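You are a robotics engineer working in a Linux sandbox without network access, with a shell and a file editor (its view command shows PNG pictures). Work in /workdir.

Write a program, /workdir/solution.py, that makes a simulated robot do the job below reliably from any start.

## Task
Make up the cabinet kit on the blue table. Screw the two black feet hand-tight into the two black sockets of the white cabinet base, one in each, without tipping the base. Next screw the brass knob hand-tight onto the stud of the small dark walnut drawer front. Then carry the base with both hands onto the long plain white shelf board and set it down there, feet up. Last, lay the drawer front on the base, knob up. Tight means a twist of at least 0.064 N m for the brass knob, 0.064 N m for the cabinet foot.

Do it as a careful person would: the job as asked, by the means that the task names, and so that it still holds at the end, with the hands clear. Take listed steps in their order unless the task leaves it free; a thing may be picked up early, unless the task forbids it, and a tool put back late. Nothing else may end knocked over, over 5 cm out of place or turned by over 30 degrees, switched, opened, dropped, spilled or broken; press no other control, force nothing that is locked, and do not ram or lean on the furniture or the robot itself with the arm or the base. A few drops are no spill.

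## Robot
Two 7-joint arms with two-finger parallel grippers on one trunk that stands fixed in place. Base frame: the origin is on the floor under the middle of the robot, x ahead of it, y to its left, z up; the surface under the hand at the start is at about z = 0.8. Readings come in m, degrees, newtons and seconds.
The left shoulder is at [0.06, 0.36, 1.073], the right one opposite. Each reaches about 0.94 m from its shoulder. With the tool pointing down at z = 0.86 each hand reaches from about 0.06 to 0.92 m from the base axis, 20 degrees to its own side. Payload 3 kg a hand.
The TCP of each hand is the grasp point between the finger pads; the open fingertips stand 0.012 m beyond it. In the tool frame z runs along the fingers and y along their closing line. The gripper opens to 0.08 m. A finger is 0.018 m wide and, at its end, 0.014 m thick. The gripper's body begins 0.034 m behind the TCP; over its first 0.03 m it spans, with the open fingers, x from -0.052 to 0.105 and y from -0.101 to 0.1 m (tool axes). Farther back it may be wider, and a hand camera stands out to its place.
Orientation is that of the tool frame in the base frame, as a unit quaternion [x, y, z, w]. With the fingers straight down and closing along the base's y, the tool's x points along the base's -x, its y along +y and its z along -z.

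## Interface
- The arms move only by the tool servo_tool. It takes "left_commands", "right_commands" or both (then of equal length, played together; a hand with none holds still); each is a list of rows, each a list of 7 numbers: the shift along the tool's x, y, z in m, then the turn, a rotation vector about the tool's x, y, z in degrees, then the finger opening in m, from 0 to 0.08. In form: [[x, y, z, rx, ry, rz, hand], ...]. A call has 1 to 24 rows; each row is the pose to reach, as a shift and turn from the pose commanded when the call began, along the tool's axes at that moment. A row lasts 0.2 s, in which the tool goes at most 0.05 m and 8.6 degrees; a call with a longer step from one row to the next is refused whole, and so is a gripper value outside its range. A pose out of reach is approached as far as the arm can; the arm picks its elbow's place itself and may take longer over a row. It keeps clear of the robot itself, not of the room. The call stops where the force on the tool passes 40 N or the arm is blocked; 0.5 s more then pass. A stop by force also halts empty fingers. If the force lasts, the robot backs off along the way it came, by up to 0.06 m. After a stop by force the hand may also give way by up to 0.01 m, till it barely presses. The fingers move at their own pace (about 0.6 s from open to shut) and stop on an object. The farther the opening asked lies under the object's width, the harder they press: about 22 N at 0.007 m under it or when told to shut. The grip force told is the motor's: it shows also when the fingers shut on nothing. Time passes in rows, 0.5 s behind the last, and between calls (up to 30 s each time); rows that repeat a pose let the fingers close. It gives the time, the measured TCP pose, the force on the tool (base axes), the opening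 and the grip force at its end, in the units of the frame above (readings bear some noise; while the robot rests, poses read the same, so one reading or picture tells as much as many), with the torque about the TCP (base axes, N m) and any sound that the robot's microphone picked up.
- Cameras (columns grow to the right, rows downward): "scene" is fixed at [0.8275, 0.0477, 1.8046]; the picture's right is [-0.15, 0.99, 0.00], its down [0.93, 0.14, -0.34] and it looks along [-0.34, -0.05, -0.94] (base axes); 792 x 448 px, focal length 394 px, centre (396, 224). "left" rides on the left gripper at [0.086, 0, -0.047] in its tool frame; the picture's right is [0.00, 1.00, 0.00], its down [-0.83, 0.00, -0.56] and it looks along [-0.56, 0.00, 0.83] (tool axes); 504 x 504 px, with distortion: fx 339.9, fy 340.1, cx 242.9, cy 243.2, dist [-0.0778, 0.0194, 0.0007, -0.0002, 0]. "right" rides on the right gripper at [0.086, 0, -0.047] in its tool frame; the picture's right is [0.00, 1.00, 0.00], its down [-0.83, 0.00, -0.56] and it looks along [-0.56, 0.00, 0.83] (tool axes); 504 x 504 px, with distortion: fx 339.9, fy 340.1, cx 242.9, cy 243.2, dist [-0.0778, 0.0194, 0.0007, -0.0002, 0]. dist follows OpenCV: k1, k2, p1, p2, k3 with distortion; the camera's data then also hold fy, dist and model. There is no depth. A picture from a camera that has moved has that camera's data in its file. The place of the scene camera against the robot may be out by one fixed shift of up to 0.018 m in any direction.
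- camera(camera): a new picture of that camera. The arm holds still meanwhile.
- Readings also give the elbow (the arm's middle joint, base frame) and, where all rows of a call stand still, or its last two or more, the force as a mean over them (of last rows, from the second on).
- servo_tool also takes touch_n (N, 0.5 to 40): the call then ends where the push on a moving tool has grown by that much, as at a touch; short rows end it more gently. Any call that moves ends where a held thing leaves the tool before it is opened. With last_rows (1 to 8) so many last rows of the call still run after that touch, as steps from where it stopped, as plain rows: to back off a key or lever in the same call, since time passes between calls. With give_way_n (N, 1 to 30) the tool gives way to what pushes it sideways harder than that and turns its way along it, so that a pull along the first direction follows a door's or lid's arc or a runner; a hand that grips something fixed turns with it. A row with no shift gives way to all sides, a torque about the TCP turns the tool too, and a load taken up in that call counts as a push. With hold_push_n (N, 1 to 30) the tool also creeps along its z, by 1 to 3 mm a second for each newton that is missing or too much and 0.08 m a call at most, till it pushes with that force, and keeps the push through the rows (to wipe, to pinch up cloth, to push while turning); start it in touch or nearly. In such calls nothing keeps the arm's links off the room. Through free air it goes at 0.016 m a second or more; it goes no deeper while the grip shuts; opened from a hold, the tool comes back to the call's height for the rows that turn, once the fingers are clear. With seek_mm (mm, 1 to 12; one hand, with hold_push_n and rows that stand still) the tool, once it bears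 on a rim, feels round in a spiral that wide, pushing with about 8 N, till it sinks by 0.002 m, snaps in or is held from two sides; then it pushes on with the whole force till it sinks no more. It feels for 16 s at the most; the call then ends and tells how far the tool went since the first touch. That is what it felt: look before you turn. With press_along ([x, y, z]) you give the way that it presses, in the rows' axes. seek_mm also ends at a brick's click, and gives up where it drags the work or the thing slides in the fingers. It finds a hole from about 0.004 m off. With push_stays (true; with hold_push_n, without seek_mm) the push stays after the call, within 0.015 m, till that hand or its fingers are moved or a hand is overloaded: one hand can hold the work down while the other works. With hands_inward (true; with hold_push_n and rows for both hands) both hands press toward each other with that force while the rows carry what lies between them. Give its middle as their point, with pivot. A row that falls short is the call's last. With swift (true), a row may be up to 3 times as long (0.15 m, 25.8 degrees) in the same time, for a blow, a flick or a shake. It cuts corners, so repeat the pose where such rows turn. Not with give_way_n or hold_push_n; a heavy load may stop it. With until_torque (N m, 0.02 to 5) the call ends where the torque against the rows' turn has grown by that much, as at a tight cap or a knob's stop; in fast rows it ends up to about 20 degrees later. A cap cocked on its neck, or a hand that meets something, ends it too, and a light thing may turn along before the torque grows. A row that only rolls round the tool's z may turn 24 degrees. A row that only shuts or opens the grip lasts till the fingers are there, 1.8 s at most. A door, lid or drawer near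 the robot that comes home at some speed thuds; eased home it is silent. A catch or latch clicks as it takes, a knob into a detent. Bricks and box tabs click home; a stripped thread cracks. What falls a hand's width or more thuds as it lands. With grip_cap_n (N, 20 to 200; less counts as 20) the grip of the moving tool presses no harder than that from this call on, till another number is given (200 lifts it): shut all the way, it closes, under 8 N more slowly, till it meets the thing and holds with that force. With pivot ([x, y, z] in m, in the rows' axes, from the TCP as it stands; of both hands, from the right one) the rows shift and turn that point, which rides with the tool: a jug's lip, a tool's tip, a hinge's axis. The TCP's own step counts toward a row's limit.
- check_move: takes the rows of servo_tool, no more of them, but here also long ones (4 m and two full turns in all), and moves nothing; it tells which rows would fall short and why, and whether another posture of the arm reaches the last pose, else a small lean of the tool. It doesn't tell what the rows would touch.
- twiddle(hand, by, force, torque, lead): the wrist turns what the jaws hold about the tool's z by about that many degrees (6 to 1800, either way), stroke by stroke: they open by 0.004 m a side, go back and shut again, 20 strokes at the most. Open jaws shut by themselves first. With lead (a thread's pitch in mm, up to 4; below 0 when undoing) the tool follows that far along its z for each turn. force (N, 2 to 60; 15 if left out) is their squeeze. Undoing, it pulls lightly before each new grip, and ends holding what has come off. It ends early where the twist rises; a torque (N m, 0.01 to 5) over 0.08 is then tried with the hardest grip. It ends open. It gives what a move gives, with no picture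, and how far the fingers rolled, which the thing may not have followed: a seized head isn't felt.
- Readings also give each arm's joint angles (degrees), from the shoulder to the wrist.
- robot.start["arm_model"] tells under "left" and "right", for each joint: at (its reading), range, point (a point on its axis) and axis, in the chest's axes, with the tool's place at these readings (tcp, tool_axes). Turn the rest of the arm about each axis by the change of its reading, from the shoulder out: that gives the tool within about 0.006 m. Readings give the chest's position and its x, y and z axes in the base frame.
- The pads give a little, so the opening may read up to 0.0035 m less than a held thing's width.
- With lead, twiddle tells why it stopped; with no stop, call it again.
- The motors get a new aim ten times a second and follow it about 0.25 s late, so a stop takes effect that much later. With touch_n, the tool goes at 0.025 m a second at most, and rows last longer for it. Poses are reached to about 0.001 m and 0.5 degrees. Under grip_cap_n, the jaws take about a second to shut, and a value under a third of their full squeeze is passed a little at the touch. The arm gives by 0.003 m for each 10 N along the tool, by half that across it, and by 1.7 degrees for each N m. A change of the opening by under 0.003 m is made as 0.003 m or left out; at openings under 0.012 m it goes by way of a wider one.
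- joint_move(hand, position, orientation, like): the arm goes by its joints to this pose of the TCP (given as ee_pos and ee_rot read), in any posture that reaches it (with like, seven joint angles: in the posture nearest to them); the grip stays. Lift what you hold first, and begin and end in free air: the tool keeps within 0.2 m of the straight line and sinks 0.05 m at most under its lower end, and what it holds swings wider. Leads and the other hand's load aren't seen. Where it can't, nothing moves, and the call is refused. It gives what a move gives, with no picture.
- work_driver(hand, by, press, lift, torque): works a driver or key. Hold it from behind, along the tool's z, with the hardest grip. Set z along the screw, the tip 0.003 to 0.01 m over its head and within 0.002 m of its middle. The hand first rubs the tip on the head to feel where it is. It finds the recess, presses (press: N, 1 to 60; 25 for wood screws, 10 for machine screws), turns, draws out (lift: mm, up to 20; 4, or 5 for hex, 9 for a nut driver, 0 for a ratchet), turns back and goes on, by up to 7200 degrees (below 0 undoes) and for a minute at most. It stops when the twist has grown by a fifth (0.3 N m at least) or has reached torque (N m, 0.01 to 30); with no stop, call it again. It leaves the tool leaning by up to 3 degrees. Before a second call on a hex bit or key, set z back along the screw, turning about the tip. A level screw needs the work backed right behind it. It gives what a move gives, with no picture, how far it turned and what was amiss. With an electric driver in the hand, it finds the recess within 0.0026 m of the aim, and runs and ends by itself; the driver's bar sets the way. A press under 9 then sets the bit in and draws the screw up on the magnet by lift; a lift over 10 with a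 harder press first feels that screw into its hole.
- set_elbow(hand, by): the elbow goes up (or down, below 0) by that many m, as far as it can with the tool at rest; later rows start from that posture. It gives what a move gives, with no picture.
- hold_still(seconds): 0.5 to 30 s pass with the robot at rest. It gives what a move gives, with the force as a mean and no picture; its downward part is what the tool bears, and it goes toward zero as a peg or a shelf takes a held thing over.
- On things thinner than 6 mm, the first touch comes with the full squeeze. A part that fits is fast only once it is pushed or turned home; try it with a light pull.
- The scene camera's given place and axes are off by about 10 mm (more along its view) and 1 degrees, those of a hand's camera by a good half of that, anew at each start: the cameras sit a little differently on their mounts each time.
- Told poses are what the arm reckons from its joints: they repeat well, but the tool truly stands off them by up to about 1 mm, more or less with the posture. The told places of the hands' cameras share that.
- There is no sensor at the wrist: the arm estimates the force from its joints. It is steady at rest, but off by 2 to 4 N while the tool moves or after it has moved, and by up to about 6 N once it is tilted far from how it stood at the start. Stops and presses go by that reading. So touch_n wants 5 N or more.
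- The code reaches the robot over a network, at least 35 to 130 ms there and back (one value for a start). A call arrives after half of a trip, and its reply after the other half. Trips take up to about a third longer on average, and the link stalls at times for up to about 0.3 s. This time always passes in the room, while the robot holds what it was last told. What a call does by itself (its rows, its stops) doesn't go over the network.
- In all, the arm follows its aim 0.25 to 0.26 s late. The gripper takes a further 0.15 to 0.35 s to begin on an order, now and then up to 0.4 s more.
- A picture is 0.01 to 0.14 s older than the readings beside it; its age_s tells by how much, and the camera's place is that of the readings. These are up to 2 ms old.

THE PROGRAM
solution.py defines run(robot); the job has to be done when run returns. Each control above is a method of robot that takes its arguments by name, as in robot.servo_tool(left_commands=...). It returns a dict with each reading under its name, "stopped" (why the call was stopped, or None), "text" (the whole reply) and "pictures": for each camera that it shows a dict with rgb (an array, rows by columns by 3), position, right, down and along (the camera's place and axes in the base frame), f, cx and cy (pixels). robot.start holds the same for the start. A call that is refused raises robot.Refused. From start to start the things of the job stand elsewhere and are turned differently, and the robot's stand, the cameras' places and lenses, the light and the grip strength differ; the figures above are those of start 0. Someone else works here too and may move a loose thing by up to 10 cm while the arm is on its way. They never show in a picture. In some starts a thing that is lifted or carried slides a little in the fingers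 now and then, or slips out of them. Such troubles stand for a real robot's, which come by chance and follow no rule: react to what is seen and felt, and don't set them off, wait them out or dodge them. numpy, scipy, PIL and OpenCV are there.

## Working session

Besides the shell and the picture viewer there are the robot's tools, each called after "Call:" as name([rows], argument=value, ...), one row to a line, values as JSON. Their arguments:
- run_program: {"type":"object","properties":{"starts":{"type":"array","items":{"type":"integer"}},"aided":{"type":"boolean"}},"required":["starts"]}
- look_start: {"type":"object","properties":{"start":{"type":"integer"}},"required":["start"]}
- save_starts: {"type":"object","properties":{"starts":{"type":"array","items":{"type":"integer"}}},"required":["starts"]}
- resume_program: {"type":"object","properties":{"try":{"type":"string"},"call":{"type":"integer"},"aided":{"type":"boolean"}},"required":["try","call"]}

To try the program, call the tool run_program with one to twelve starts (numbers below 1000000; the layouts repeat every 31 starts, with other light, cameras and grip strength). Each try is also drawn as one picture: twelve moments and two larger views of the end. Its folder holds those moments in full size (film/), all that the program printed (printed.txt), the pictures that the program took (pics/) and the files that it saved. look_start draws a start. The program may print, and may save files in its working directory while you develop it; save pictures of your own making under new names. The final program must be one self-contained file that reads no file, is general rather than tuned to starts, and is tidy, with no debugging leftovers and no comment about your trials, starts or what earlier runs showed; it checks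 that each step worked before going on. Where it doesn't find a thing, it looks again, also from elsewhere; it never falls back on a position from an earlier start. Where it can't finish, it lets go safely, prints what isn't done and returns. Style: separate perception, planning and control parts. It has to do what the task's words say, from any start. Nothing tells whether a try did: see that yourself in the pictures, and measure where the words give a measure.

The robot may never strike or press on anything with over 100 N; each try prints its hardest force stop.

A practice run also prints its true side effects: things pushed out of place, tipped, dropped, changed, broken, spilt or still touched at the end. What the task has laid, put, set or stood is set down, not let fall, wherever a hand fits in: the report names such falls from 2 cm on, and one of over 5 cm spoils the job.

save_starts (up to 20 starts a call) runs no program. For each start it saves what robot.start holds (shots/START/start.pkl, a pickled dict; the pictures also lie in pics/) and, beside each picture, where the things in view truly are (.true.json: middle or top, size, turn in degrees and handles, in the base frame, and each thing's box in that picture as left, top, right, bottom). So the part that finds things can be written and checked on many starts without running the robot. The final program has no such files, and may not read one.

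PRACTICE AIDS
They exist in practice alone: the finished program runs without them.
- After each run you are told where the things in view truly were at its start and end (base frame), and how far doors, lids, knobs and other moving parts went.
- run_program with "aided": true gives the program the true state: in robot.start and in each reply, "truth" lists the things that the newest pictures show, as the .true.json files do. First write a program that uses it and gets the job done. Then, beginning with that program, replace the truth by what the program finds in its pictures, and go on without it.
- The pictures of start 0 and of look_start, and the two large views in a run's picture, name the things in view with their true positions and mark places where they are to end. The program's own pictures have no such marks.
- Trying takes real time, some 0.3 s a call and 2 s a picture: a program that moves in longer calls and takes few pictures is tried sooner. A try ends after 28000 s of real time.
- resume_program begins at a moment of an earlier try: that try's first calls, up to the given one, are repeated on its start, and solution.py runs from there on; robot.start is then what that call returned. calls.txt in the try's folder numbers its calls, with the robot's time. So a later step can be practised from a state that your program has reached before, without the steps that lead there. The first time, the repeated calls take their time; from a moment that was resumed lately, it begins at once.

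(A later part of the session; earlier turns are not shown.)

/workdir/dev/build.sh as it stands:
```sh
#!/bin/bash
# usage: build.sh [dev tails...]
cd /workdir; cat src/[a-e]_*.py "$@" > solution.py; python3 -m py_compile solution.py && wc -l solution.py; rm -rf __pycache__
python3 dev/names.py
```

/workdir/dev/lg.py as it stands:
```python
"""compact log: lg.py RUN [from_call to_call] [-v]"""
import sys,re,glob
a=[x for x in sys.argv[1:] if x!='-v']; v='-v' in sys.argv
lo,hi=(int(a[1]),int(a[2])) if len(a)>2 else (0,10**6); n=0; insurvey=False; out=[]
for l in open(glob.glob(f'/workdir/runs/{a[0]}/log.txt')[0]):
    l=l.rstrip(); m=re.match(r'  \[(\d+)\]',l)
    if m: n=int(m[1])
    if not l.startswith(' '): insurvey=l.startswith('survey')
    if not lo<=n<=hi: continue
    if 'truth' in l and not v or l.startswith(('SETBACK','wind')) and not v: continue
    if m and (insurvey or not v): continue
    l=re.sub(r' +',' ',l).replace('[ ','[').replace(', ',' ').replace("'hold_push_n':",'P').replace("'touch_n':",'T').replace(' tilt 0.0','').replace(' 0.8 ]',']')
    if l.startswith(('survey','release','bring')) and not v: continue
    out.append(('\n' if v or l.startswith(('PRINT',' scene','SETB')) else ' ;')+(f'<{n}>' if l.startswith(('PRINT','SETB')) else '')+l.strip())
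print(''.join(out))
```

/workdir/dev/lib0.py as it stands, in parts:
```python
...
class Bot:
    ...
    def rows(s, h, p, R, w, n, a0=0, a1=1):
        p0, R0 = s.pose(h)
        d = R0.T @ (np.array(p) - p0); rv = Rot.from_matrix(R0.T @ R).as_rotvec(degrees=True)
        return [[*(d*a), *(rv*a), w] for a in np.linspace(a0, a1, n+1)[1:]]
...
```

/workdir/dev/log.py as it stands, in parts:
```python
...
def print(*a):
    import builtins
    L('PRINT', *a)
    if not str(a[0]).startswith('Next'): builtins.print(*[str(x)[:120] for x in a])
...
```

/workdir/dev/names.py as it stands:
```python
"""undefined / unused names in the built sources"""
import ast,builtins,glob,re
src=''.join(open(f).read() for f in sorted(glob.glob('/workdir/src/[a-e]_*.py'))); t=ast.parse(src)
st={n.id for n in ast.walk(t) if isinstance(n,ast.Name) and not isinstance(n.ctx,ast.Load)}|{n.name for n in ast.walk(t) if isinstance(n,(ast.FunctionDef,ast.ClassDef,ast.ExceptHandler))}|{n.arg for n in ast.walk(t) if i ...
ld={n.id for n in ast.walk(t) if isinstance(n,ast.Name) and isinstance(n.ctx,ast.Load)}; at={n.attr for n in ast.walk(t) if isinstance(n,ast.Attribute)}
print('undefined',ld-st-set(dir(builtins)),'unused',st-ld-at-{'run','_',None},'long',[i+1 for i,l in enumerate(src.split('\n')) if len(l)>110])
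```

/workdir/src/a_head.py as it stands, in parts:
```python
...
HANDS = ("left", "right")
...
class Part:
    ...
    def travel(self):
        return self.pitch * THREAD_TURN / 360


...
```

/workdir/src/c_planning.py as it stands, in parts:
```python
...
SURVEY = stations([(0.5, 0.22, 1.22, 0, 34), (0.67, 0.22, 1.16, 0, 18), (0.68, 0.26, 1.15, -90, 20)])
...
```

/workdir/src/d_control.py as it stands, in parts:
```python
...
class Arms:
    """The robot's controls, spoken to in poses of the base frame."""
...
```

```bash
cd /workdir; cat src/c_planning.py
```

```text
# =============================================================================
# Planning
# =============================================================================

OPEN = 0.08
DOWN = np.diag([-1.0, 1.0, -1.0])
SIDE = {"left": 1, "right": -1}
SHOULDERS = {hand: np.array([0.06, 0.36 * SIDE[hand], 1.073]) for hand in HANDS}
ROLL_LOW, ROLL_HIGH = -142, 150     # the used range of the wrist, about its middle
FINGERTIP = 0.012                   # beyond the tool point
CARRY_GAP = 0.011                   # under whatever is carried

SPAN = 45                           # boards are moved by at most so many cells each way
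SHIFTS = np.dstack([*np.mgrid[-SPAN:SPAN + 1, -SPAN:SPAN + 1], np.zeros([2 * SPAN + 1] * 2)]) * CELL


# --- The arm and the hand ----------------------------------------------------

def tool_pose(point, yaw, lean=(0, 0, 0)):
    """The fingers point down but for the lean; at yaw 0 the camera looks ahead."""
    return Pose(np.array(point, float), turn(lean) @ turn(UP * yaw) @ DOWN)


def wrist_of(points, axis):
    return np.asarray(points) - 0.207 * axis


def middle_yaw(hand, point):
    """The yaw at which the last joint is in the middle of its range."""
    return heading(point - SHOULDERS[hand]) - 45 * SIDE[hand]


def roll_of(hand, tool):
    yaw = heading(-turn(-lean_of(-tool.axis)) @ tool.R[:, 0])
    return wrap(yaw - middle_yaw(hand, wrist_of(tool.p, tool.axis)))


def state_of(hand, tool, joint_roll=0.0):
    """Place, yaw and lean in one row; the yaw on the winding nearest to the last joint's roll."""
    roll = joint_roll + wrap(roll_of(hand, tool) - joint_roll)
    yaw = middle_yaw(hand, wrist_of(tool.p, tool.axis)) + roll
    return np.hstack([tool.p, yaw, lean_of(-tool.axis)])


def pose_of(state):
    return tool_pose(state[:3], state[3], state[4:])


def states_between(first, last, shift, angle):
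    """Even steps of at most this shift and angle, without the first state."""
    change = last - first
    steps = max(np.linalg.norm(change[:3]) / shift,
                (abs(change[3]) + np.linalg.norm(change[4:])) / angle)
    return np.linspace(first, last, int(steps) + 2)[1:]


def spare_reach(hand, points, axis=-UP):
    """How far tool points lie inside the arm's reach, between folded and stretched."""
    wrist = wrist_of(points, axis) - SHOULDERS[hand]
    along = np.sum(wrist * axis, axis=-1)
    across = np.sqrt(np.sum(wrist ** 2, axis=-1) - along ** 2)
    span = np.hypot(across - 0.088, along)
    return np.minimum(0.705 - span, span - 0.24)


def reaches(hand, tool):
    return spare_reach(hand, tool.p, tool.axis) > 0 and ROLL_LOW < roll_of(hand, tool) < ROLL_HIGH


def fingertips(opening):
    ys = [side * (opening / 2 + y) for side in (-1, 1) for y in (0, 0.014)]
    return np.array(list(product((-0.009, 0.009), ys, [FINGERTIP])))


@cache
def hand_points(opening):
    """Points on the underside of the hand and the wrist, in the tool frame."""
    fingers = product((-0.011, 0.011), (-opening / 2 - 0.026, opening / 2 + 0.026), [-0.025])
    body = product((-0.028, 0.028), np.linspace(-0.102, 0.102, 13), (-0.034, -0.1))
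    camera = product(np.linspace(0.04, 0.105, 5), (-0.016, 0.016), [-0.03])
    box = product([-0.052], (-0.016, 0.016), (-0.04, -0.08))
    wrist = [radius * direction(angle) - back * UP for angle in range(0, 360, 20)
             for radius, back in ((0.06, 0.1), (0.06, 0.14), (0.1, 0.16), (0.14, 0.2))]
    return np.array([*fingertips(opening), *fingers, *body, *camera, *box, *wrist])


def clears(heights, points):
    return bool(np.all(points[:, 2] > heights[map_index(points)]))


class Surroundings:
    """A map of heights with its things widened by a few margins."""

    def __init__(self, heights):
        self.widened = [grown(heights, cells) for cells in (1, 3, 5)]

    def freedom(self, points):
        """How many of the margins the points keep: 0 if they would touch something."""
        return sum(clears(heights, points) for heights in self.widened)


def shortfall(value, wanted):
    return np.maximum(wanted - value, 0)


def cheapest(options):
    """The plan of the (cost, plan) pair that costs least; None if there is none."""
    return min(options, key=lambda option: option[0], default=(None, None))[1]


# --- Looking -----------------------------------------------------------------

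def stations(places):
    """Pairs of tool poses, from the left hand's (x, y, z, yaw, pitch) and its mirror image."""
    return [{hand: tool_pose((x, side * y - 0.02, z), side * yaw, pitch * direction(side * yaw + 90))
             for hand, side in SIDE.items()} for x, y, z, yaw, pitch in places]


SURVEY = stations([(0.5, 0.22, 1.22, 0, 34), (0.67, 0.22, 1.16, 0, 18), (0.68, 0.26, 1.15, -90, 20)])
SECOND_SURVEY = stations([(0.74, 0.2, 1.08, -50, 5), (0.62, 0.4, 1.15, 10, 10),
                          (0.48, 0.22, 1.12, -100, 10)])
PARKED, = stations([(0.5, 0.42, 1.08, 0, 0)])
PADS_IN_VIEW = 0.045    # the opening at which a camera best sees its own finger pads


# --- Taking, carrying and setting down with one hand --------------------------

APPROACH = 0.055        # the hand stops this far short of a grasp, to look
TOPPLING = 105          # a part that is let go with this tilt settles on its side


def head_grasps(hand, part, pose):
    """Tool poses that hold a part's head along its axis, those with the longest stroke first."""
    head = part.head_of(pose)
    return [tool_pose(head, middle_yaw(hand, head) + roll, lean_of(pose.axis))
            for roll in range(ROLL_HIGH - 5, ROLL_LOW, -10)]


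def grasp_freedom(around, hand, part, grasp):
    if not (reaches(hand, grasp) and reaches(hand, grasp.shifted(-APPROACH * grasp.axis))):
        return 0
    return around.freedom(grasp.apply(hand_points(part.opening)))


def plan_grasp(scene, part, pose):
    """How the part's own hand takes it from straight above; None if it can't."""
    if pose.tilt > 1:
        return None
    around = Surroundings(scene.relief(pose))
    options = [(-grasp_freedom(around, part.hand, part, grasp), grasp)
               for grasp in head_grasps(part.hand, part, pose)]
    return cheapest(option for option in options if option[0] < 0)


def plan_pairing(scene, board):
    """Which loose part goes on which seat next: (seat, the part's pose, whether it stands there)."""
    part, options = board.part, []
    for seat, pose in product(scene.free_seats(board), scene.loose[part]):
        place = scene.seat(board, seat).p
        on_seat = apart(place, pose.p) < 0.006 and pose.tilt < 1
        cost = (-10 * on_seat - 3 * (pose.tilt > 1) + (plan_grasp(scene, part, pose) is None)
                - spare_reach(part.hand, place) - spare_reach(part.hand, pose.p))
        options.append((cost, (seat, pose, on_seat)))
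    return cheapest(options)


def upright(held, point, yaw):
    """The tool pose that holds a part on a point, upright as far as a picture can tell."""
    lean = lean_of(tool_pose(point, yaw).R @ held.axis)
    noticeable = np.radians(np.linalg.norm(lean)) * held.p[2] > 0.0013
    tool = tool_pose(point, yaw, -lean * noticeable)
    return tool.shifted(-tool.R @ held.p)


def leaning_grasps(part, pose, any_way):
    """Tool poses that close across the head and lean about that line: a level diameter, or any line."""
    yaws = range(0, 360, 20) if any_way else heading(pose.axis) + np.array([0, 180])
    floor = pose.apply(vertices_of(part.shape))[:, 2].min() + 0.004
    for yaw, lean, rise in product(yaws, range(-50, 51, 10 if any_way else 5), (0, part.width / 7)):
        grasp = tool_pose(part.head_of(pose), yaw, lean * direction(yaw + 90))
        yield grasp.shifted(UP * max(floor - grasp.apply(fingertips(0))[:, 2].min(), rise))


def free_spots(scene, part, pose):
    """Places on the bare table where a part is easily taken again, the best first."""
    spots = MAP_XY[::6, ::6].reshape(-1, 2)
    spots = np.column_stack([spots, np.full(len(spots), TABLE_Z)])
    room = room_map(scene.relief(pose))[map_index(spots)]
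    reach = spare_reach(part.hand, spots + UP * part.head)
    cost = apart(spots, pose.p) + 3 * shortfall(room, 0.09) + 3 * shortfall(reach, 0.07)
    return [spots[k] for k in np.argsort(cost) if room[k] > 0.04 and reach[k] > 0.03][:12]


def placed(part, rotation, spot, spin=0):
    return Pose(spot - UP * (vertices_of(part.shape) @ rotation[2]).min(), turn(UP * spin) @ rotation)


def tilting_grasps(around, part, pose, tilt):
    """Yield (hand, grasp, its freedom, the part's new rotation) for ways to get its tilt down to this."""
    swing = max(pose.tilt - tilt, 0)
    grasps = leaning_grasps(part, pose, pose.on_end or (part is KNOB and not swing))
    for grasp, angle in product(grasps, {swing, -swing}):
        tilted = placed(part, turn(angle * grasp.R[:, 1]) @ pose.R, ORIGIN.p)
        release = tilted @ pose.inverse() @ grasp
        lowest = release.apply(hand_points(part.opening))[:, 2].min()
        if tilted.tilt < tilt + 1 and release.tilt > 121 and lowest > 0:
            for hand in HANDS:
                if freedom := grasp_freedom(around, hand, part, grasp):
                    yield hand, grasp, freedom, tilted.R


def plan_moving(around, part, pose, grasps, spot, spins):
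    """The best of some ways to put a part on a spot: (hand, grasp, release)."""
    options = []
    for (hand, grasp, freedom, rotation), spin in product(grasps, spins):
        release = placed(part, rotation, spot, spin) @ pose.inverse() @ grasp
        if later := grasp_freedom(around, hand, part, release):
            rolls = np.array([roll_of(hand, grasp), roll_of(hand, release)])
            cost = (1000 * grasp.p[2] - min(grasp.tilt, release.tilt) - 8 * (freedom + later)
                    + 0.08 * np.ptp(rolls) + shortfall(115, np.abs(rolls)).sum() + 10 * (hand != part.hand))
            options.append((cost, (hand, grasp, release)))
    return cheapest(options)


def plan_standing_up(scene, part, pose):
    """How to stand a part on a free spot within reach: (hand, grasp, release).

    One that is upside down is first laid on its side; one too hemmed in to be tilted is first put clear.
    """
    around, spots = Surroundings(scene.relief(pose)), free_spots(scene, part, pose)
    tilt = TOPPLING if pose.tilt > TOPPLING else part.righting
    for at_once in (True, False):
        grasps = list(tilting_grasps(around, part, pose, tilt if at_once else 180))
        for spot in spots if grasps else []:
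            spins = [spin for spin in range(-180, 180, 20)
                     if at_once or any(tilting_grasps(around, part, placed(part, pose.R, spot, spin), tilt))]
            if plan := plan_moving(around, part, pose, grasps, spot, spins):
                return plan
    return None


def plan_route(heights, hand, start, goal, load, facing=0.0):
    """Tool poses from over start to over goal that keep a load just clear of all that it passes.

    load holds the points of the hand and of what it carries, in the tool frame. The route is
    straight or bends once, on a circle round the goal; one of the bends tried lies toward facing.
    """
    heights, options = grown(heights, 2), []
    first, last = state_of(hand, start), state_of(hand, goal)
    bends = [np.hstack([goal.p + radius * direction(facing + angle), end[3:]]) for radius, angle, end
             in product((0.08, 0.15, 0.22, 0.3), range(0, 360, 20), (first, last))]
    for bend in [(first + last) / 2] + bends:
        states = np.vstack([first, states_between(first, bend, 0.014, 7),
                            states_between(bend, last, 0.014, 7)])
        rotations = turn(states[:, 4:]) @ turn(states[:, 3:4] * UP) @ DOWN
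        points = states[:, None, :3] + load @ rotations.transpose(0, 2, 1)
        states[:, 2] += (heights[map_index(points)] - points[..., 2]).max(axis=1) + CARRY_GAP
        states[:, 2] = ndimage.maximum_filter1d(states[:, 2], 5)
        reach = spare_reach(hand, states[:, :3], rotations[:, :, 2])
        cost = states[:, 2].max() + 0.0004 * len(states) + shortfall(reach, 0).sum()
        options.append((cost, states))
    return [pose_of(state) for state in cheapest(options)]


def load_of(shape, held, opening):
    """Points on the undersides of the hand and of what it holds, in the tool frame."""
    undersides = [piece.points[::3] * [1, 1, 0] + UP * piece.vertices[:, 2].min() for piece in shape]
    return np.vstack([hand_points(opening), held.apply(np.vstack(undersides))])


def plan_laying(scene):
    """How to lay the drawer front between the feet, across their line: (hand, grasp, release)."""
    front, base = scene.poses[FRONT], scene.poses[BASE]
    around, options = Surroundings(scene.relief(front)), []
    knob = scene.seat(FRONT, 0)
    grasps = [(hand, grasp) for hand in HANDS for grasp in head_grasps(hand, KNOB, knob)]
    for (hand, grasp), across in product(grasps, (-90, 90)):
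        release = base @ Pose(UP * BASE_SIZE[2], turn(UP * across)) @ front.inverse() @ grasp
        freedom = grasp_freedom(around, hand, KNOB, grasp)
        if freedom and reaches(hand, release):
            past_feet = abs(abs(wrap(release.yaw - base.yaw, 180)) - 40)
            rolling = abs(roll_of(hand, release) - roll_of(hand, grasp))
            cramped = shortfall(spare_reach(hand, release.p), 0.04)
            if past_feet < 12:
                options.append((past_feet - 8 * freedom + 0.03 * rolling + 300 * cramped,
                                (hand, grasp, release)))
    return cheapest(options)


# --- Carrying the base with both hands ----------------------------------------

CORNER_ANGLE = 55       # between the base's length and the way that a hand faces its corner
CORNER_HEIGHT = 0.017   # of the tool points over the base's underside
CORNER_PLAY = 0.008     # between fingers and base while the hands come down
DIAGONALS = (1, -1)


def corner_grips(base, diagonal, play=CORNER_PLAY):
    """The tool poses in which the open fingers straddle two opposite corners of the base."""
    outward = direction(CORNER_ANGLE)
    corner = BASE_SIZE / 2 - OPEN / 2 * outward[[1, 0, 2]] + 0.009 * outward + play
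    corner = at_height(corner, CORNER_HEIGHT) * [1, diagonal, 1]
    grip = tool_pose(corner, 180 + diagonal * CORNER_ANGLE)
    grips = [base @ grip, base @ grip.turned(UP * 180, np.zeros(3))]
    return dict(zip(HANDS, sorted(grips, key=lambda tool: -tool.p[1])))


CORNER_SPAN = apart(*[tool.p for tool in corner_grips(ORIGIN, 1, 0).values()])


def plan_shelf_place(shelf, diagonal):
    """Where on the shelf both arms can best put the base: (spare reach, level pose)."""
    options = []
    lengthwise = level_pose(shelf.p, shelf.p[2] + SHELF_SIZE[2], shelf.yaw)
    for along, across, spin in product(np.arange(-0.1, 0.101, 0.01), np.arange(-0.04, 0.041, 0.01),
                                       (-8, 0, 8)):
        place = lengthwise @ Pose(np.array([along, across, 0]), turn(UP * spin))
        if SHELF.inset(shelf, BASE.rim(place)).min() > 0.009:
            reach = min(spare_reach(hand, tool.p) for hand, tool in corner_grips(place, diagonal).items())
            cost = 8 * shortfall(reach, 0.04) + abs(along) + 3 * abs(across) + 0.01 * abs(spin)
            options.append((cost, (reach, place)))
    return cheapest(options)


def corner_slack(room, base, diagonal, shifts):
    """How much reach and finger room a corner grip has to spare, with the base shifted."""
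    slacks = []
    for hand, tool in corner_grips(base, diagonal).items():
        tips = tool.apply(fingertips(OPEN)) + shifts[..., None, :]
        slacks += [spare_reach(hand, tool.p + shifts), 2 * (room[map_index(tips)].min(axis=-1) - CELL)]
    return np.min(slacks, axis=0)


def plan_carry(scene):
    """Which corners to take the base by, and where to put it: (diagonal, pose)."""
    base, options = scene.poses[BASE], []
    room = room_around(scene, BASE)
    for diagonal in DIAGONALS:
        reach, place = plan_shelf_place(scene.poses[SHELF], diagonal)
        slack = corner_slack(room, base, diagonal, np.zeros(3))
        cost = 20 * shortfall(min(slack, reach), 0) + shortfall(slack, 0.02) + shortfall(reach, 0.04)
        options.append((cost + 0.05 * apart(place.p, scene.poses[SHELF].p), (diagonal, place)))
    return cheapest(options)


def poses_between(first, last, shift, angle):
    change = difference(last, first)
    count = int(max(np.linalg.norm(change[:3]) / shift, np.linalg.norm(change[3:]) / angle)) + 1
    return [stepped(first, change * (k + 1) / count) for k in range(count)]


def plan_flight(scene, place):
    """The poses of the base in short stages: up, across just clear of all that it passes, and down."""
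    base = scene.poses[BASE]
    place = level_pose(place.p, place.p[2], base.yaw + wrap(place.yaw - base.yaw, 180))
    heights = grown(scene.relief(base), 4)
    passed = max(heights[map_index(BASE.rim(pose))].max() for pose in poses_between(base, place, 0.01, 3))
    lifted = level_pose(base.p, min(passed, TABLE_Z + CLUTTER_HEIGHT) + 0.02, base.yaw)
    stages = [base, lifted, place.at(lifted.p[2]), place.shifted(0.003 * UP), place.shifted(-0.002 * UP)]
    return sum((poses_between(first, last, shift, 6)
                for first, last, shift in zip(stages, stages[1:], (0.02, 0.05, 0.012, 0.012))), [base])


# --- Bringing a board to where it can be worked on -----------------------------

WANTED_SLACK = 0.03


def room_map(heights, floor=TABLE_Z):
    """Each cell's distance from what stands higher than the floor; negative inside it."""
    taken = heights > floor + 0.005
    return CELL * (ndimage.distance_transform_edt(~taken) - ndimage.distance_transform_edt(taken))


def room_around(scene, board):
    """The room map for a board; loose parts that rest on it go with it."""
    pose = scene.poses[board]
    riders = [loose for poses in scene.loose.values() for loose in poses
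              if board.inset(pose, loose.p) > 0]
    return room_map(scene.relief(pose, *riders, under=pose.p[2] + 0.04), pose.p[2])


def room_by_shift(room, points):
    """The least room at a set of points, for each of the SHIFTS."""
    padded, size = np.pad(room, SPAN), 2 * SPAN + 1
    return np.min([padded[i:i + size, j:j + size] for i, j in zip(*map_index(points))], axis=0)


def joint_slack(scene, board, pose):
    """For each of the SHIFTS, how well a board's edges keep off the table's joint, where they catch."""
    corners = pose.apply(np.array(list(product((-0.5, 0.5), (-0.5, 0.5), [0]))) * board.size)
    distances = np.sort([room_by_shift(scene.from_joint, [corner]) for corner in corners], axis=0)
    return 2 * (distances[1] - 0.021)


def slack_by_shift(scene, board, pose, room):
    """For each of the SHIFTS, the margin by which the work still due on a board can be done there."""
    slacks = []
    if scene.free_seats(board):
        part = board.part
        heads = [pose.apply(board.seats[seat] + UP * part.head) + SHIFTS
                 for seat in scene.free_seats(board)]
        slacks.append(np.max([spare_reach(part.hand, head) for head in heads], axis=0) - 0.012)
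        if board is FRONT:
            slacks += [apart(heads[0], foot) - 0.148 for foot in scene.poses[BASE].apply(SOCKETS)]
            slacks.append(joint_slack(scene, board, pose))
    if board is BASE and scene.fitted[BASE]:
        slacks.append(np.max([corner_slack(room, pose, diagonal, SHIFTS) for diagonal in DIAGONALS
                              if abs(wrap(pose.yaw - scene.poses[SHELF].yaw, 180)) < 45]
                             + [np.full(SHIFTS.shape[:2], -0.1)], axis=0))
    return np.min(slacks, axis=0)


def is_workable(scene, board):
    return slack_by_shift(scene, board, scene.poses[board], room_around(scene, board))[SPAN, SPAN] > 0


def end_cost(scene, board, pose, room):
    slack = slack_by_shift(scene, board, pose, room)
    return (2000 * shortfall(slack, 0.008) + 200 * shortfall(slack, WANTED_SLACK)
            + 100 * shortfall(room_by_shift(room, board.rim(pose)), 0.035))


def plan_drag(scene, board):
    """The straight shift that best brings a board to where it is workable: (cost, shift)."""
    pose, room = scene.poses[board], room_around(scene, board)
    rim_room = room_by_shift(room, board.rim(pose))
    cost = end_cost(scene, board, pose, room) + 20 * np.linalg.norm(SHIFTS, axis=-1)
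    for share in np.linspace(0.05, 1, 20):
        on_the_way = sample(rim_room, SPAN + share * SHIFTS[..., 1::-1] / CELL)
        cost += (shortfall(on_the_way, min(rim_room[SPAN, SPAN], 0.016)) / 0.008) ** 2
    return cost.min(), SHIFTS.reshape(-1, 3)[cost.argmin()]


def plan_press(scene, board, shift):
    """How shut fingertips bear on a board to drag it by a shift: (hand, tool pose)."""
    pose, options = scene.poses[board], []
    around, way = Surroundings(scene.relief()), direction(heading(shift))
    middle = pose.apply(UP * board.size[2])
    spots = [middle + ahead * way for ahead in (0.025, 0.05, 0.08)]
    for hand, spot, lean, roll in product(HANDS, spots, (12, 20, 28, 36), (0, 90, -90)):
        outward = heading(spot - SHOULDERS[hand])
        tool = tool_pose(np.zeros(3), outward + roll, lean * direction(outward - 90))
        tips = tool.apply(fingertips(0))
        tool = tool.shifted(spot - tips[tips[:, 2] < tips[:, 2].min() + 1e-4].mean(axis=0))
        points = tool.apply(hand_points(0)) + UP * 0.002
        freedom = around.freedom(points)
        if (freedom and board.inset(pose, spot) > 0.015
                and reaches(hand, tool) and reaches(hand, tool.shifted(shift))):
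            cramped = shortfall(spare_reach(hand, tool.p, tool.axis), 0.03)
            options.append((lean - 5 * freedom + 500 * cramped + 0.1 * abs(roll), (hand, tool)))
    return cheapest(options)


def plan_swing(scene, seat):
    """How to swing the base to where it is workable by a fitted foot: (cost, poses of the base).

    Every step turns the base clockwise and shifts it by one cell at most, so that the twist on
    the foot always tightens it. Room is left for the base to lag as the foot creeps in the fingers.
    """
    start, room = scene.poses[BASE], room_around(scene, BASE)
    costs = np.full(SHIFTS.shape[:2], 1e9)
    costs[SPAN, SPAN] = 0
    moves = np.array(list(product((0, -1, 1), repeat=2)))
    layers, options = [], []
    for angle in range(3, 200, 3):
        pose = start.turned(-UP * angle, start.p)
        arrivals = np.array([np.roll(costs, move, (0, 1)) + 0.03 * np.abs(move).sum() for move in moves])
        head = pose.apply(SOCKETS[seat] + UP * FOOT.head)
        rims = np.vstack([BASE.rim(pose.turned(UP * lag, head)) for lag in (0, min(angle / 5, 18))])
        costs = (arrivals.min(axis=0) + 0.05
                 + (shortfall(spare_reach(FOOT.hand, head + SHIFTS), 0.01) / 0.004) ** 2
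                 + (shortfall(room_by_shift(room, rims), 0.02) / 0.012) ** 2)
        costs[[0, -1]] = costs[:, [0, -1]] = 1e9
        layers.append((pose, arrivals.argmin(axis=0)))
        askew = abs(wrap(pose.yaw - scene.poses[SHELF].yaw, 180))
        if askew < 38:
            total = costs + end_cost(scene, BASE, pose, room) + 0.04 * askew
            options.append((total.min(), len(layers), np.unravel_index(total.argmin(), total.shape)))
    cost, count, cell = min(options)
    poses = []
    for pose, came_by in reversed(layers[:count]):
        poses.insert(0, pose.shifted(SHIFTS[cell]))
        cell = tuple(cell - moves[came_by[cell]])
    return cost, poses
```

```bash
cd /workdir; cat src/e_job.py; cd dev; python3 lg.py 032_start17 -v 2>&1 | sed -n 40,95p
```

```text
# =============================================================================
# The job
# =============================================================================

MAX_ROUNDS = 30
HOVER = 0.013           # of a part over its seat, while both are looked at
CARRYING_SQUEEZE = 24
LANDING_SQUEEZE = 11    # lets the fingers slide on the base once the shelf bears it
SEARCH = [(0, 0), (2, 0), (-2, 0), (0, 2), (0, -2), (2, 2), (-2, -2), (2, -2), (-2, 2), (4, 0), (-4, 0)]


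@dataclass
class Load:
    """What a hand holds by a part's head: the part itself, or the board that it is screwed to."""
    hand: str
    part: Part
    shape: list
    home: Pose          # where the scene has it
    grasp: Pose         # where the tool took it
    held: Pose = None   # in the tool frame
    hanging: bool = False


def required(plan, purpose):
    if plan is None:
        raise Setback(f"there is no way to {purpose}")
    return plan


class Job:
    def __init__(self, robot):
        self.arms, self.scene = Arms(robot), Scene()
        self.load = None
        self.doubtful = []      # the (board, seat) pairs whose part may have worked loose

    def steps_left(self):
        """What is still to do, in the task's order, as (words, action) pairs."""
        scene, steps = self.scene, []
        for board in (BASE, FRONT):
            words = f"a {board.part.name} of the {board.name}"
            steps += [(f"screw in {words}", partial(self.fit_part, board))] * len(scene.free_seats(board))
            steps += [(f"tighten {words}", partial(self.retighten, *doubt))
                      for doubt in self.doubtful if doubt[0] is board and scene.poses[board].tilt < 1]
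        if not scene.lies_on(BASE, SHELF):
            steps.append(("carry the base onto the shelf", self.carry_base))
        if not scene.lies_on(FRONT, BASE):
            steps.append(("lay the drawer front on the base", self.lay_front))
        return steps

    # --- Looking -------------------------------------------------------------

    def survey(self, thorough):
        """Find the whole kit with both hand cameras; look from more sides if a thing is missing."""
        arms, views = self.arms, []
        for tour in [SURVEY + SECOND_SURVEY] if thorough else [SURVEY, SECOND_SURVEY]:
            for station in tour:
                arms.opening = {hand: OPEN if arms.cameras[hand].placed else PADS_IN_VIEW for hand in HANDS}
                arms.travel(station)
                views += [arms.look(hand) for hand in HANDS]
            missing = read_scene(views, self.scene)
            if not missing:
                return
        raise Setback("not found: " + ", ".join(thing.name for thing in missing))

    def follow_board(self, board, guesses):
        """Measure anew the board whose part is in the hand; returns its clockwise turn."""
        load, before = self.load, self.scene.poses[board]
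        view = self.arms.look(load.hand)
        view = view.without([(load.shape, view.tool @ load.held)])
        self.scene.poses[board] = find_again([view], board.name, self.scene.shape(board), guesses)
        return wrap(before.yaw - self.scene.poses[board].yaw)

    # --- Handling with one hand ----------------------------------------------

    def take(self, hand, part, shape, pose, grasp):
        """Grip a thing by a part's head, after a close look at it."""
        arms = self.arms
        arms.opening[hand] = part.opening
        arms.travel({**PARKED, hand: grasp.shifted(-APPROACH * grasp.axis)})
        play = UPRIGHT if shape is part.shape and pose.on_end else LEVEL
        seen = find_again([arms.look(hand)], part.name, shape, [pose], play)
        grasp = seen @ pose.inverse() @ grasp
        arms.approach({hand: grasp})
        self.load = Load(hand, part, shape, pose, grasp)
        self.close_fingers(grasp, seen)

    def take_fitted(self, board, seat):
        part, pose = board.part, self.scene.seat(board, seat)
        self.take(part.hand, part, part.shape, pose, head_grasps(part.hand, part, pose)[0])

    def close_fingers(self, grasp, pose):
        arms, load = self.arms, self.load
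        arms.grip(load.hand, 0)
        if not arms.holds(load.hand, load.part):
            raise Setback(f"the fingers missed the {load.part.name}")
        load.held = Pose(arms.tool(load.hand).p, grasp.R).inverse() @ pose

    def lift(self):
        """Lift a loose part just clear, and see that it has come along."""
        arms, load = self.arms, self.load
        load.hanging = True
        arms.move(load.hand, arms.tool(load.hand).shifted(UP * CARRY_GAP), step=0.006)
        self.measure_held()

    def measure_held(self):
        """Look how the part sits in the fingers; returns the view."""
        load = self.load
        view = self.arms.look(load.hand)
        held = find_held(view, load.part, load.held)
        if held.tilt < 160:
            raise Setback(f"the {load.part.name} is askew in the fingers")
        load.held = held
        return view

    def bring(self, goal, facing=0.0):
        """Carry the load low over the table till the tool is over the goal."""
        load = self.load
        route = plan_route(self.scene.relief(load.home), load.hand, self.arms.tool(load.hand), goal,
                           load_of(load.shape, load.held, load.part.width), facing)
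        load.hanging = True
        self.arms.move(load.hand, *route, step=0.02)

    def set_down(self, goal, facing=0.0):
        self.bring(goal, facing)
        if self.arms.touch_down(self.load.hand, goal.p[2]) > 0.011:
            raise Setback("something is in the way of setting it down")
        self.release()

    def release(self):
        load, self.load = self.load, None
        if not self.arms.is_shut(load.hand):
            self.arms.grip(load.hand, load.part.opening)
        tool = self.arms.tool(load.hand)
        self.arms.move(load.hand, tool.shifted(-APPROACH * tool.axis), step=0.02)

    def let_go(self):
        """Put what still hangs in a hand back where it was, and open the hand."""
        load = self.load
        if load and load.hanging and not self.arms.is_shut(load.hand):
            with suppress(Setback):
                self.bring(load.grasp)
            with suppress(Setback):
                self.arms.touch_down(load.hand, load.grasp.p[2])
        if load:
            with suppress(Setback):
                self.release()

    # --- Screwing ------------------------------------------------------------

    def fit_part(self, board):
        """Screw one loose part home, or first put the board or the part within the hand's reach."""
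        scene, part = self.scene, board.part
        seat, pose, on_seat = plan_pairing(scene, board)
        if pose.tilt < 1 and not on_seat and not is_workable(scene, board):
            return self.arrange(board)
        grasp = plan_grasp(scene, part, pose)
        if grasp is None:
            return self.stand_up(part, pose)
        self.take(part.hand, part, part.shape, pose, grasp)
        if not (on_seat and self.is_attached(board, seat)):
            self.mate(board, seat)
            self.wind(board, seat, THREAD_TURN - 70, 5)
            self.wind(board, seat, 64, part.seat_push)
        self.tighten(board, seat)
        scene.fitted[board].append(seat)
        return self.release()

    def stand_up(self, part, pose):
        hand, grasp, release = required(plan_standing_up(self.scene, part, pose), f"take the {part.name}")
        self.take(hand, part, part.shape, pose, grasp)
        self.set_down(release)

    def sight_seat(self, board, seat, yaw):
        """Hold the part upright beside its seat and measure both in one picture; returns the seat."""
        arms, load, part = self.arms, self.load, board.part
        beside = self.scene.seat(board, seat).p + part.stand_off * direction(yaw) + UP * HOVER
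        self.lift()
        self.bring(upright(load.held, beside, yaw))
        for _ in range(4):
            arms.move(load.hand, upright(load.held, beside, yaw), step=0.01)
            assumed = load.held
            view = self.measure_held()
            if np.linalg.norm(load.held.p - assumed.p) < 0.003:
                return find_seat(view.without([(part.shape, view.tool @ load.held)]), self.scene, board, seat)
        raise Setback(f"the {part.name} keeps sliding in the fingers")

    def mate(self, board, seat):
        """Set the held part on its seat so that the thread takes it; it then stands a thread higher."""
        arms, load, part = self.arms, self.load, board.part
        yaw = middle_yaw(load.hand, self.scene.seat(board, seat).p) + ROLL_HIGH - 5
        for offset in SEARCH:
            target = self.sight_seat(board, seat, yaw) + turn(UP * yaw)[:, :2] @ offset / 1000
            goal = upright(load.held, target, yaw)
            arms.move(load.hand, goal.shifted(UP * HOVER), step=0.01)
            height = arms.touch_down(load.hand, goal.p[2])
            load.hanging = False
            if abs(height - part.travel) < 0.0012 or self.is_attached(board, seat):
                load.held = goal.inverse() @ Pose(part.head_of(goal @ load.held) - UP * part.head)
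                return
        raise Setback(f"the thread does not take the {part.name}")

    def is_attached(self, board, seat):
        """Whether the seat comes along when the part that stands on it is nudged sideways."""
        load, pose = self.load, self.scene.poses[board]
        nudge = 0.012 * direction(heading(SHOULDERS[load.hand] - pose.p))
        tool = self.arms.tool(load.hand).shifted(nudge)
        self.arms.move(load.hand, tool, step=0.003)
        self.follow_board(board, [pose, pose.shifted(nudge)])
        return apart(self.scene.seat(board, seat).p, tool.apply(load.held.p)) < 0.0045

    def wind(self, board, seat, angle, push):
        """Turn the held part clockwise, with a new grip whenever the wrist is at its end."""
        arms, load = self.arms, self.load
        while angle > 0:
            tool = arms.tool(load.hand)
            if roll_of(load.hand, tool) - ROLL_LOW < min(angle, 30):
                pose = level_pose(tool.apply(load.held.p), self.scene.seat(board, seat).p[2] + 0.001)
                grasp = head_grasps(load.hand, load.part, pose)[0]
                arms.grip(load.hand, load.part.opening)
                arms.move(load.hand, tool.shifted(UP * 0.007), grasp.shifted(UP * 0.004), grasp)
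                self.close_fingers(grasp, pose)
            stroke = min(angle, roll_of(load.hand, arms.tool(load.hand)) - ROLL_LOW)
            arms.screw(load.hand, load.held, stroke, push)
            angle -= stroke

    def tighten(self, board, seat):
        """Turn on in small steps till the twist takes the board along, or the arm feels it."""
        self.follow_board(board, turned_with(self.scene, board, seat, -28, 21))
        for angle in [7] * 8 + [14] * 40:
            self.wind(board, seat, angle, board.part.seat_push)
            turned = self.follow_board(board, turned_with(self.scene, board, seat, 0, angle))
            if turned > 2.5 or self.arms.twist(self.load.hand) > 0.55:
                return
        if not self.is_attached(board, seat):
            raise Setback(f"the {board.part.name} does not get tight")

    def retighten(self, board, seat):
        self.take_fitted(board, seat)
        self.doubtful.remove((board, seat))
        self.tighten(board, seat)
        self.release()

    # --- Moving the boards ---------------------------------------------------

    def arrange(self, board):
        """Slide a board over the table to where it can be worked on."""
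        scene, options = self.scene, []
        cost, shift = plan_drag(scene, board)
        press = plan_press(scene, board, shift)
        if press and shift.any():
            options.append((cost, partial(self.drag, board, *press, shift)))
        for seat in scene.fitted[BASE] if board is BASE else []:
            cost, poses = plan_swing(scene, seat)
            options.append((cost, partial(self.swing, seat, poses)))
        required(cheapest(options), f"slide the {board.name} within reach")()

    def drag(self, board, hand, press, shift):
        arms = self.arms
        arms.opening[hand] = 0.0
        arms.travel({**PARKED, hand: press.shifted(UP * APPROACH)})
        find_again([arms.look(hand)], board.name, self.scene.shape(board), [self.scene.poses[board]])
        arms.approach({hand: press.shifted(UP * 0.01)})
        if arms.touch_down(hand, press.p[2]) > 0.005:
            raise Setback(f"something lies on the {board.name}")
        arms.drag(hand, shift)

    def swing(self, seat, poses):
        self.take_fitted(BASE, seat)
        hold = self.scene.poses[BASE].inverse() @ self.load.grasp
        self.doubtful.append((BASE, seat))
        self.arms.follow({FOOT.hand: [pose @ hold for pose in poses]}, 0.01)
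        self.scene.poses[BASE] = poses[-1]
        self.tighten(BASE, seat)
        self.doubtful.remove((BASE, seat))
        self.release()

    def carry_base(self):
        """Clamp two opposite corners of the base between the hands and carry it onto the shelf."""
        arms, scene = self.arms, self.scene
        if not is_workable(scene, BASE):
            return self.arrange(BASE)
        diagonal, place = plan_carry(scene)
        arms.opening = {hand: OPEN for hand in HANDS}
        arms.travel(corner_grips(scene.poses[BASE].shifted(UP * 0.115), diagonal))
        views = [arms.look(hand) for hand in HANDS]
        base = scene.poses[BASE] = find_again(views, BASE.name, scene.shape(BASE), [scene.poses[BASE]])
        arms.approach(corner_grips(base.shifted(UP * 0.1), diagonal))
        arms.approach(corner_grips(base, diagonal))
        grips = [corner_grips(pose, diagonal, 0) for pose in plan_flight(scene, place)]
        arms.follow({hand: [tool] for hand, tool in corner_grips(base, diagonal, 0.003).items()}, 0.003)
        try:
            for before, after in zip(grips[:1] + grips, grips):
                squeeze = LANDING_SQUEEZE if after is grips[-1] else CARRYING_SQUEEZE
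                arms.bear(before, after, 8 if before is after else 4, squeeze)
                if abs(arms.span() - CORNER_SPAN) > 0.009:
                    self.doubtful = [(BASE, seat) for seat in scene.fitted[BASE]]
                    raise Setback("the base is not between the hands")
        finally:
            self.spread_hands()

    def spread_hands(self):
        way = (CORNER_SPAN - self.arms.span()) / 2 + 0.02
        tools = {hand: self.arms.tool(hand) for hand in HANDS}
        self.arms.follow({hand: [tool.shifted(way * tool.R[:, 0])] for hand, tool in tools.items()}, 0.004)

    def lay_front(self):
        scene = self.scene
        hand, grasp, release = required(plan_laying(scene), "take the drawer front to the base")
        self.take(hand, KNOB, scene.shape(FRONT), scene.poses[FRONT], grasp)
        self.set_down(release, facing=scene.poses[BASE].yaw + 90)


def run(robot):
    """Look at the table, do the next step that is due, and so on till none is left."""
    job, setbacks_in_a_row = Job(robot), 0
    for _ in range(MAX_ROUNDS):
        try:
            job.survey(thorough=setbacks_in_a_row > 1)
            if not job.steps_left():
                break
            words, action = job.steps_left()[0]
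            print(f"Next: {words}.")
            action()
            setbacks_in_a_row = 0
        except Setback as setback:
            print(f"Setback: {setback}")
            setbacks_in_a_row += 1
            job.let_go()
    with suppress(Setback):
        job.arms.travel(PARKED)
    left = [words for words, _ in job.steps_left()]
    print("Not done: " + "; ".join(left) + "." if left else "The job is done.")
fit_part drawer front
stand_up knob
take right knob
[30] t 63.2 17 l [0.5004 0.4002 1.0802] roll 40/49 lean 0.5 F [2.2 0.4 0.6] Tz -0.18 w 0.0794 r [0.683 0.1236 0.8847] roll -15/-15 lean 30.0 F [0.6 0.2 -0.3] Tz -0.1 w 0.055
[31] shot 14 right
again knob 1.0 dz 1.3 err [4.2 12.1] 20.1
[32] t 66.1 11 {T 10} r [0.6933 0.1449 0.8364] roll -14/-13 lean 30.3 F [0.0 0.4 1.2] Tz -0.08 w 0.055
truth knob [0.697 0.152 0.832] 144.0 75
[33] t 68.0 1 r [0.6934 0.1449 0.8369] roll -14/-13 lean 30.3 F [0.7 1.6 1.0] Tz 0.0 w 0.031
set_down
bring 0.0
truth knob [0.61 0.197 0.827] -97.0 17
[34] t 73.5 24 r [0.6098 0.1961 0.8362] roll 105/67 lean 29.6 F [0.9 -1.4 0.4] Tz -0.07 w 0.031
truth knob [0.607 0.197 0.827] -93.0 15
[35] t 74.2 1 r [0.607 0.1963 0.836] roll 110/71 lean 30.0 F [1.4 -1.1 0.1] Tz -0.16 w 0.031
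truth knob [0.607 0.197 0.817] -92.0 15
[36] t 76.5 10 {T 6} r [0.6074 0.1963 0.8258] roll 111/70 lean 30.0 F [1.8 -0.4 0.8] Tz -0.05 w 0.031 TOUCH
touch 1.2
release
truth knob [0.599 0.197 0.814] -93.0 0
[37] t 77.7 1 r [0.6074 0.1962 0.8258] roll 111/70 lean 30.0 F [1.9 -0.3 0.7] Tz -0.05 w 0.055
[38] t 78.8 3 r [0.5819 0.1848 0.8728] roll 110/69 lean 30.0 F [2.8 -1.6 -0.6] Tz -0.07 w 0.055
survey
<40>SETBACK in survey a move was refused: row 1 steps farther than a row can; nothing moved
<40>PRINT Setback: a move was refused: row 1 steps farther than a row can; nothing moved
let_go
survey
<42>SETBACK in survey a move was refused: row 1 steps farther than a row can; nothing moved
<42>PRINT Setback: a move was refused: row 1 steps farther than a row can; nothing moved
let_go
survey
<44>SETBACK in survey a move was refused: row 1 steps farther than a row can; nothing moved
<44>PRINT Setback: a move was refused: row 1 steps farther than a row can; nothing moved
let_go
survey
<46>SETBACK in survey a move was refused: row 1 steps farther than a row can; nothing moved
<46>PRINT Setback: a move was refused: row 1 steps farther than a row can; nothing moved
let_go
survey
scene [] 13.8 s | shelf [0.3503 -0.1003] 89.9 | base [0.7002 -0.1011] -0.1 | drawer front [0.7313 0.1821] 87.3 | foot [0.6302 -0.3003] tilt 0 like 0.92 | foot [0.7799 -0.3005] tilt 0 like 0.91 | knob [0.5995 0.1966] tilt 0 like 0.93
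<65>PRINT Next: screw in a knob of the drawer front.
fit_part drawer front
take left knob
[66] t 129.3 24 l [0.5818 0.1974 0.9917] roll 119/120 lean 1.9 F [1.3 0.0 0.6] Tz 0.02 w 0.0554 r [0.4994 -0.4396 1.08] roll -35/-31 lean 0.2 F [0.2 0.6 0.2] Tz -0.11 w 0.0799
[67] t 131.2 7 l [0.6009 0.1966 0.8761] roll 145/139 lean 0.3 F [-1.4 0.9 1.6] Tz -0.04 w 0.0554 r [0.5003 -0.44 1.0799] roll -35/-32 lean 0.5 F [0.2 -0.7 0.4] Tz -0.05 w 0.0799
[68] shot 27 left
again knob 0.91 dz 0.4 err [0.4 0.2]
[69] t 134.3 12 {T 10} l [0.5988 0.1964 0.8215] roll 145/138 lean 0.3 F [0.9 1.2 0.2] Tz -0.05 w 0.0554
truth knob [0.599 0.197 0.815] -93.0 0
[70] t 136.0 1 l [0.5988 0.1965 0.8216] roll 145/138 lean 0.3 F [0.6 1.3 0.2] Tz -0.04 w 0.0307
mate drawer front 0
truth knob [0.599 0.197 0.826] -93.0 0
[71] t 137.0 2 l [0.5988 0.1965 0.8329] roll 145/138 lean 0.3 F [0.5 -0.3 -2.5] Tz -0.13 w 0.0307
[72] shot 28 left
again knob 0.87 dz 0.0
held [0.2 0.4 -0. ] tilt 0.7 err [0. -0.1 0.3] 0
```

```bash
cd /workdir; ls runs | tail -8; ls runs/032_start17; sed -n 36,52p runs/032_start17/calls.txt | cut -c1-400; sed -n 1,200p dev/log.py | head -90
```

```text
031_start8
031_start9
032_start15
032_start16
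032_start17
032_start19
032_start20
032_start9
calls.txt
film
film.png
log.txt
pics
printed.txt
shots.pkl
solution.py
36 76.5 s servo_tool
37 77.7 s servo_tool
38 78.8 s servo_tool
39 81.0 s servo_tool
40 82.2 s servo_tool
41 83.2 s servo_tool
42 84.3 s servo_tool
43 89.8 s servo_tool
44 92.0 s servo_tool
45 92.0 s camera
46 92.2 s camera
47 94.3 s servo_tool
48 94.4 s camera
49 94.5 s camera
50 98.7 s servo_tool
51 98.8 s camera
52 98.8 s camera


import pickle, time as _time
np.set_printoptions(precision=4, suppress=True, linewidth=200)
SHOTS, LOG, TRUTH, SEEN = [], [], {}, []
def L(*a): LOG.append(' '.join(str(x) for x in a))
def mm(v): return (np.asarray(v) * 1000).round(1)
def _note(r):
    if r.get('truth'):
        names = {t['name'] for t in r['truth']}
        for n in names:
            new = [t for t in r['truth'] if t['name'] == n]
            key = lambda t: (t.get('centre'), t.get('yaw'), t.get('tilt'))
            for t in new:
                if n.split()[-1] in ('base', 'front', 'foot', 'knob', 'shelf') and 'goal' not in n and key(t) not in SEEN:
                    L('      truth', n.split()[-1], *key(t)); SEEN.append(key(t))
            TRUTH[n] = new
def true(name): return [t for n, ts in TRUTH.items() if name in n and 'goal' not in n for t in ts]
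def _look(self, hand):
    r = self.robot.camera(camera=hand); _note(r); N[0] += 1
    picture = r["pictures"][hand]
    SHOTS.append({**{k: v for k, v in self.readings.items() if k.startswith(hand) or k == 'time'}, 'truth': r.get('truth', []),
                  'pictures': {hand: {**picture, 'rgb': cv2.imencode('.png', np.asarray(picture['rgb']))[1]}}})
    L(f'  [{N[0]}] shot', len(SHOTS) - 1, hand)
    return View(picture, self.cameras[hand], self.tool(hand), self.width(hand))
Arms.look = _look
N = [0]
_servo = Arms.servo
def servo(self, rows, **o):
    try: return _servo(self, rows, **o)
    finally:
        r = self.readings; _note(r); N[0] += 1
        L(f'  [{N[0]}] t', r['time'], len(list(rows.values())[0]), {k: v for k, v in o.items() if k in ('touch_n', 'hold_push_n')} or '', *[f"{h[0]} {r[h+'_ee_pos']} roll {roll_of(h, self.tool(h)):.0f}/{self.roll(h):.0f} lean {180-self.tool(h).tilt:.1f} F {r[h+'_ft_force']} Tz {self.twist(h)} w {self.width(h)}" for h in rows], f'span {self.span():.4f}' if o.get('hands_inward') else '', ('TOUCH' if 'as was asked' in (r['stopped'] or '') else (r['stopped'] or '')[:200]))
Arms.servo = servo
_fa = find_again
def find_again(views, name, shape, guesses, play=LEVEL):
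    try: pose = _fa(views, name, shape, guesses, play)
    except Setback:
        pose, score = max((fit(views, shape, guess, play) for guess in guesses), key=lambda found: found[1])
        L('    AGAIN FAILED', name, round(score, 2), mm(pose.p - guesses[0].p)); raise
    q, score = fit(views, shape, pose, play, FINE)
    ts = true(name if name != 'socket' else 'base')
    if name == 'knob' and shape is not KNOB.shape: ts = true('drawer')
    t = min(ts, key=lambda t: apart(t['centre'], pose.p)) if ts and play is not FREE else None
    L('    again', name.split()[-1], round(score, 2), 'dz', mm(q.p - guesses[0].p)[2], *(('err', mm(pose.p - t['centre'])[:2], round(wrap(pose.yaw - t['yaw'], 180), 1) if play is LEVEL else '') if t else ()))
    return pose
_fb = Job.follow_board
def follow_board(self, board, guesses):
    a = _fb(self, board, guesses); L('    turned', round(a, 1), 'Tz', self.arms.twist(self.load.hand)); return a
Job.follow_board = follow_board
_fh = find_held
def find_held(view, part, assumed):
    h = _fh(view, part, assumed); p = view.tool @ h
    ts = true(part.name); t = min(ts, key=lambda t: apart(t['centre'], p.p)) if ts else None
    L('    held', mm(h.p - assumed.p), 'tilt', round(p.tilt, 1), *(('err', mm(p.p - [*t['centre'][:2], t['foot_top_z'][0]]), t.get('tilt')) if t else ()))
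    return h
_fs = find_seat
def find_seat(view, scene, board, seat):
    p = _fs(view, scene, board, seat); ts = true(board.name)
    if ts:
        b = level_pose(ts[0]['centre'], 0.8, ts[0]['yaw']); q = min((b.apply(s) for s in board.seats), key=lambda q: apart(q, p))
        L('    seat err', mm(p - q), 'by board', mm(scene.seat(board, seat).p - q))
    else: L('    seat-board', mm(p - scene.seat(board, seat).p))
    return p
_td = Arms.touch_down
def touch_down(self, hand, z):
    h = _td(self, hand, z); L('    touch', mm(h)); return h
Arms.touch_down = touch_down
_rs = read_scene
def read_scene(views, scene):
    t = _time.process_time(); m = _rs(views, scene)
    L('  scene', [x.name for x in m], round(_time.process_time() - t, 1), 's', *[f"| {b.name} {p.p} {p.yaw:.1f} tilt {p.tilt:.1f}" for b, p in scene.poses.items()], *[f"| {k.name} {p.p} tilt {p.tilt:.0f} like {likeness(views, k, p):.2f}" for k, ps in scene.loose.items() for p in ps])
    return m
def _wrap(name):
    f = getattr(Job, name)
    def g(self, *a, **k):
        L(name, *[getattr(x, 'name', x) for x in a if isinstance(x, (Board, Part, str, int, float))])
        try: r = f(self, *a, **k)
        except Setback as e: L('SETBACK in', name, e); raise
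        if name == 'is_attached': L('    ->', r)
        if name == 'tighten' and true(a[0].name): L('    rel', [round((true(a[0].name)[0]['yaw'] - t['yaw']) % 360) for t in true(a[0].part.name)])
        return r
    setattr(Job, name, g)
for _n in 'survey take bring set_down release let_go fit_part stand_up mate is_attached wind tighten retighten arrange drag swing carry_base lay_front'.split(): _wrap(_n)
_run = run
def print(*a):
    import builtins
    L('PRINT', *a)
    if not str(a[0]).startswith('Next'): builtins.print(*[str(x)[:120] for x in a])
def run(robot):
```

```bash
cd /workdir; cat > dev/x3.py <<'EOF'


def run(robot):
    arms = Arms(robot)
    np.set_printoptions(precision=3, suppress=True, linewidth=200)
    for h in HANDS: print(h, arms.readings[h + '_joint angles'], arms.readings[h + '_elbow'], arms.readings[h + '_ee_pos'])
    print(robot.start['arm_model']['right']['range'])
    _s = Arms.servo
    def servo(self, rows, **o):
        r = _s(self, rows, **o)
        t = self.readings['text']
        print('   ', len(list(rows.values())[0]), [l[:400] for l in t.split('\n') if not l.startswith(('left_', 'right_', 'chest', 'time'))][:3], self.readings['right_joint angles'], self.readings['right_ee_pos'])
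        return r
    Arms.servo = servo
    for k in range(3):
        try:
            arms.travel(SURVEY[0]); break
        except Setback as e: print(e)
EOF
dev/build.sh dev/x3.py
```

```text
1836 solution.py
undefined set() unused {'__post_init__', '__matmul__', '__init__'} long []
```

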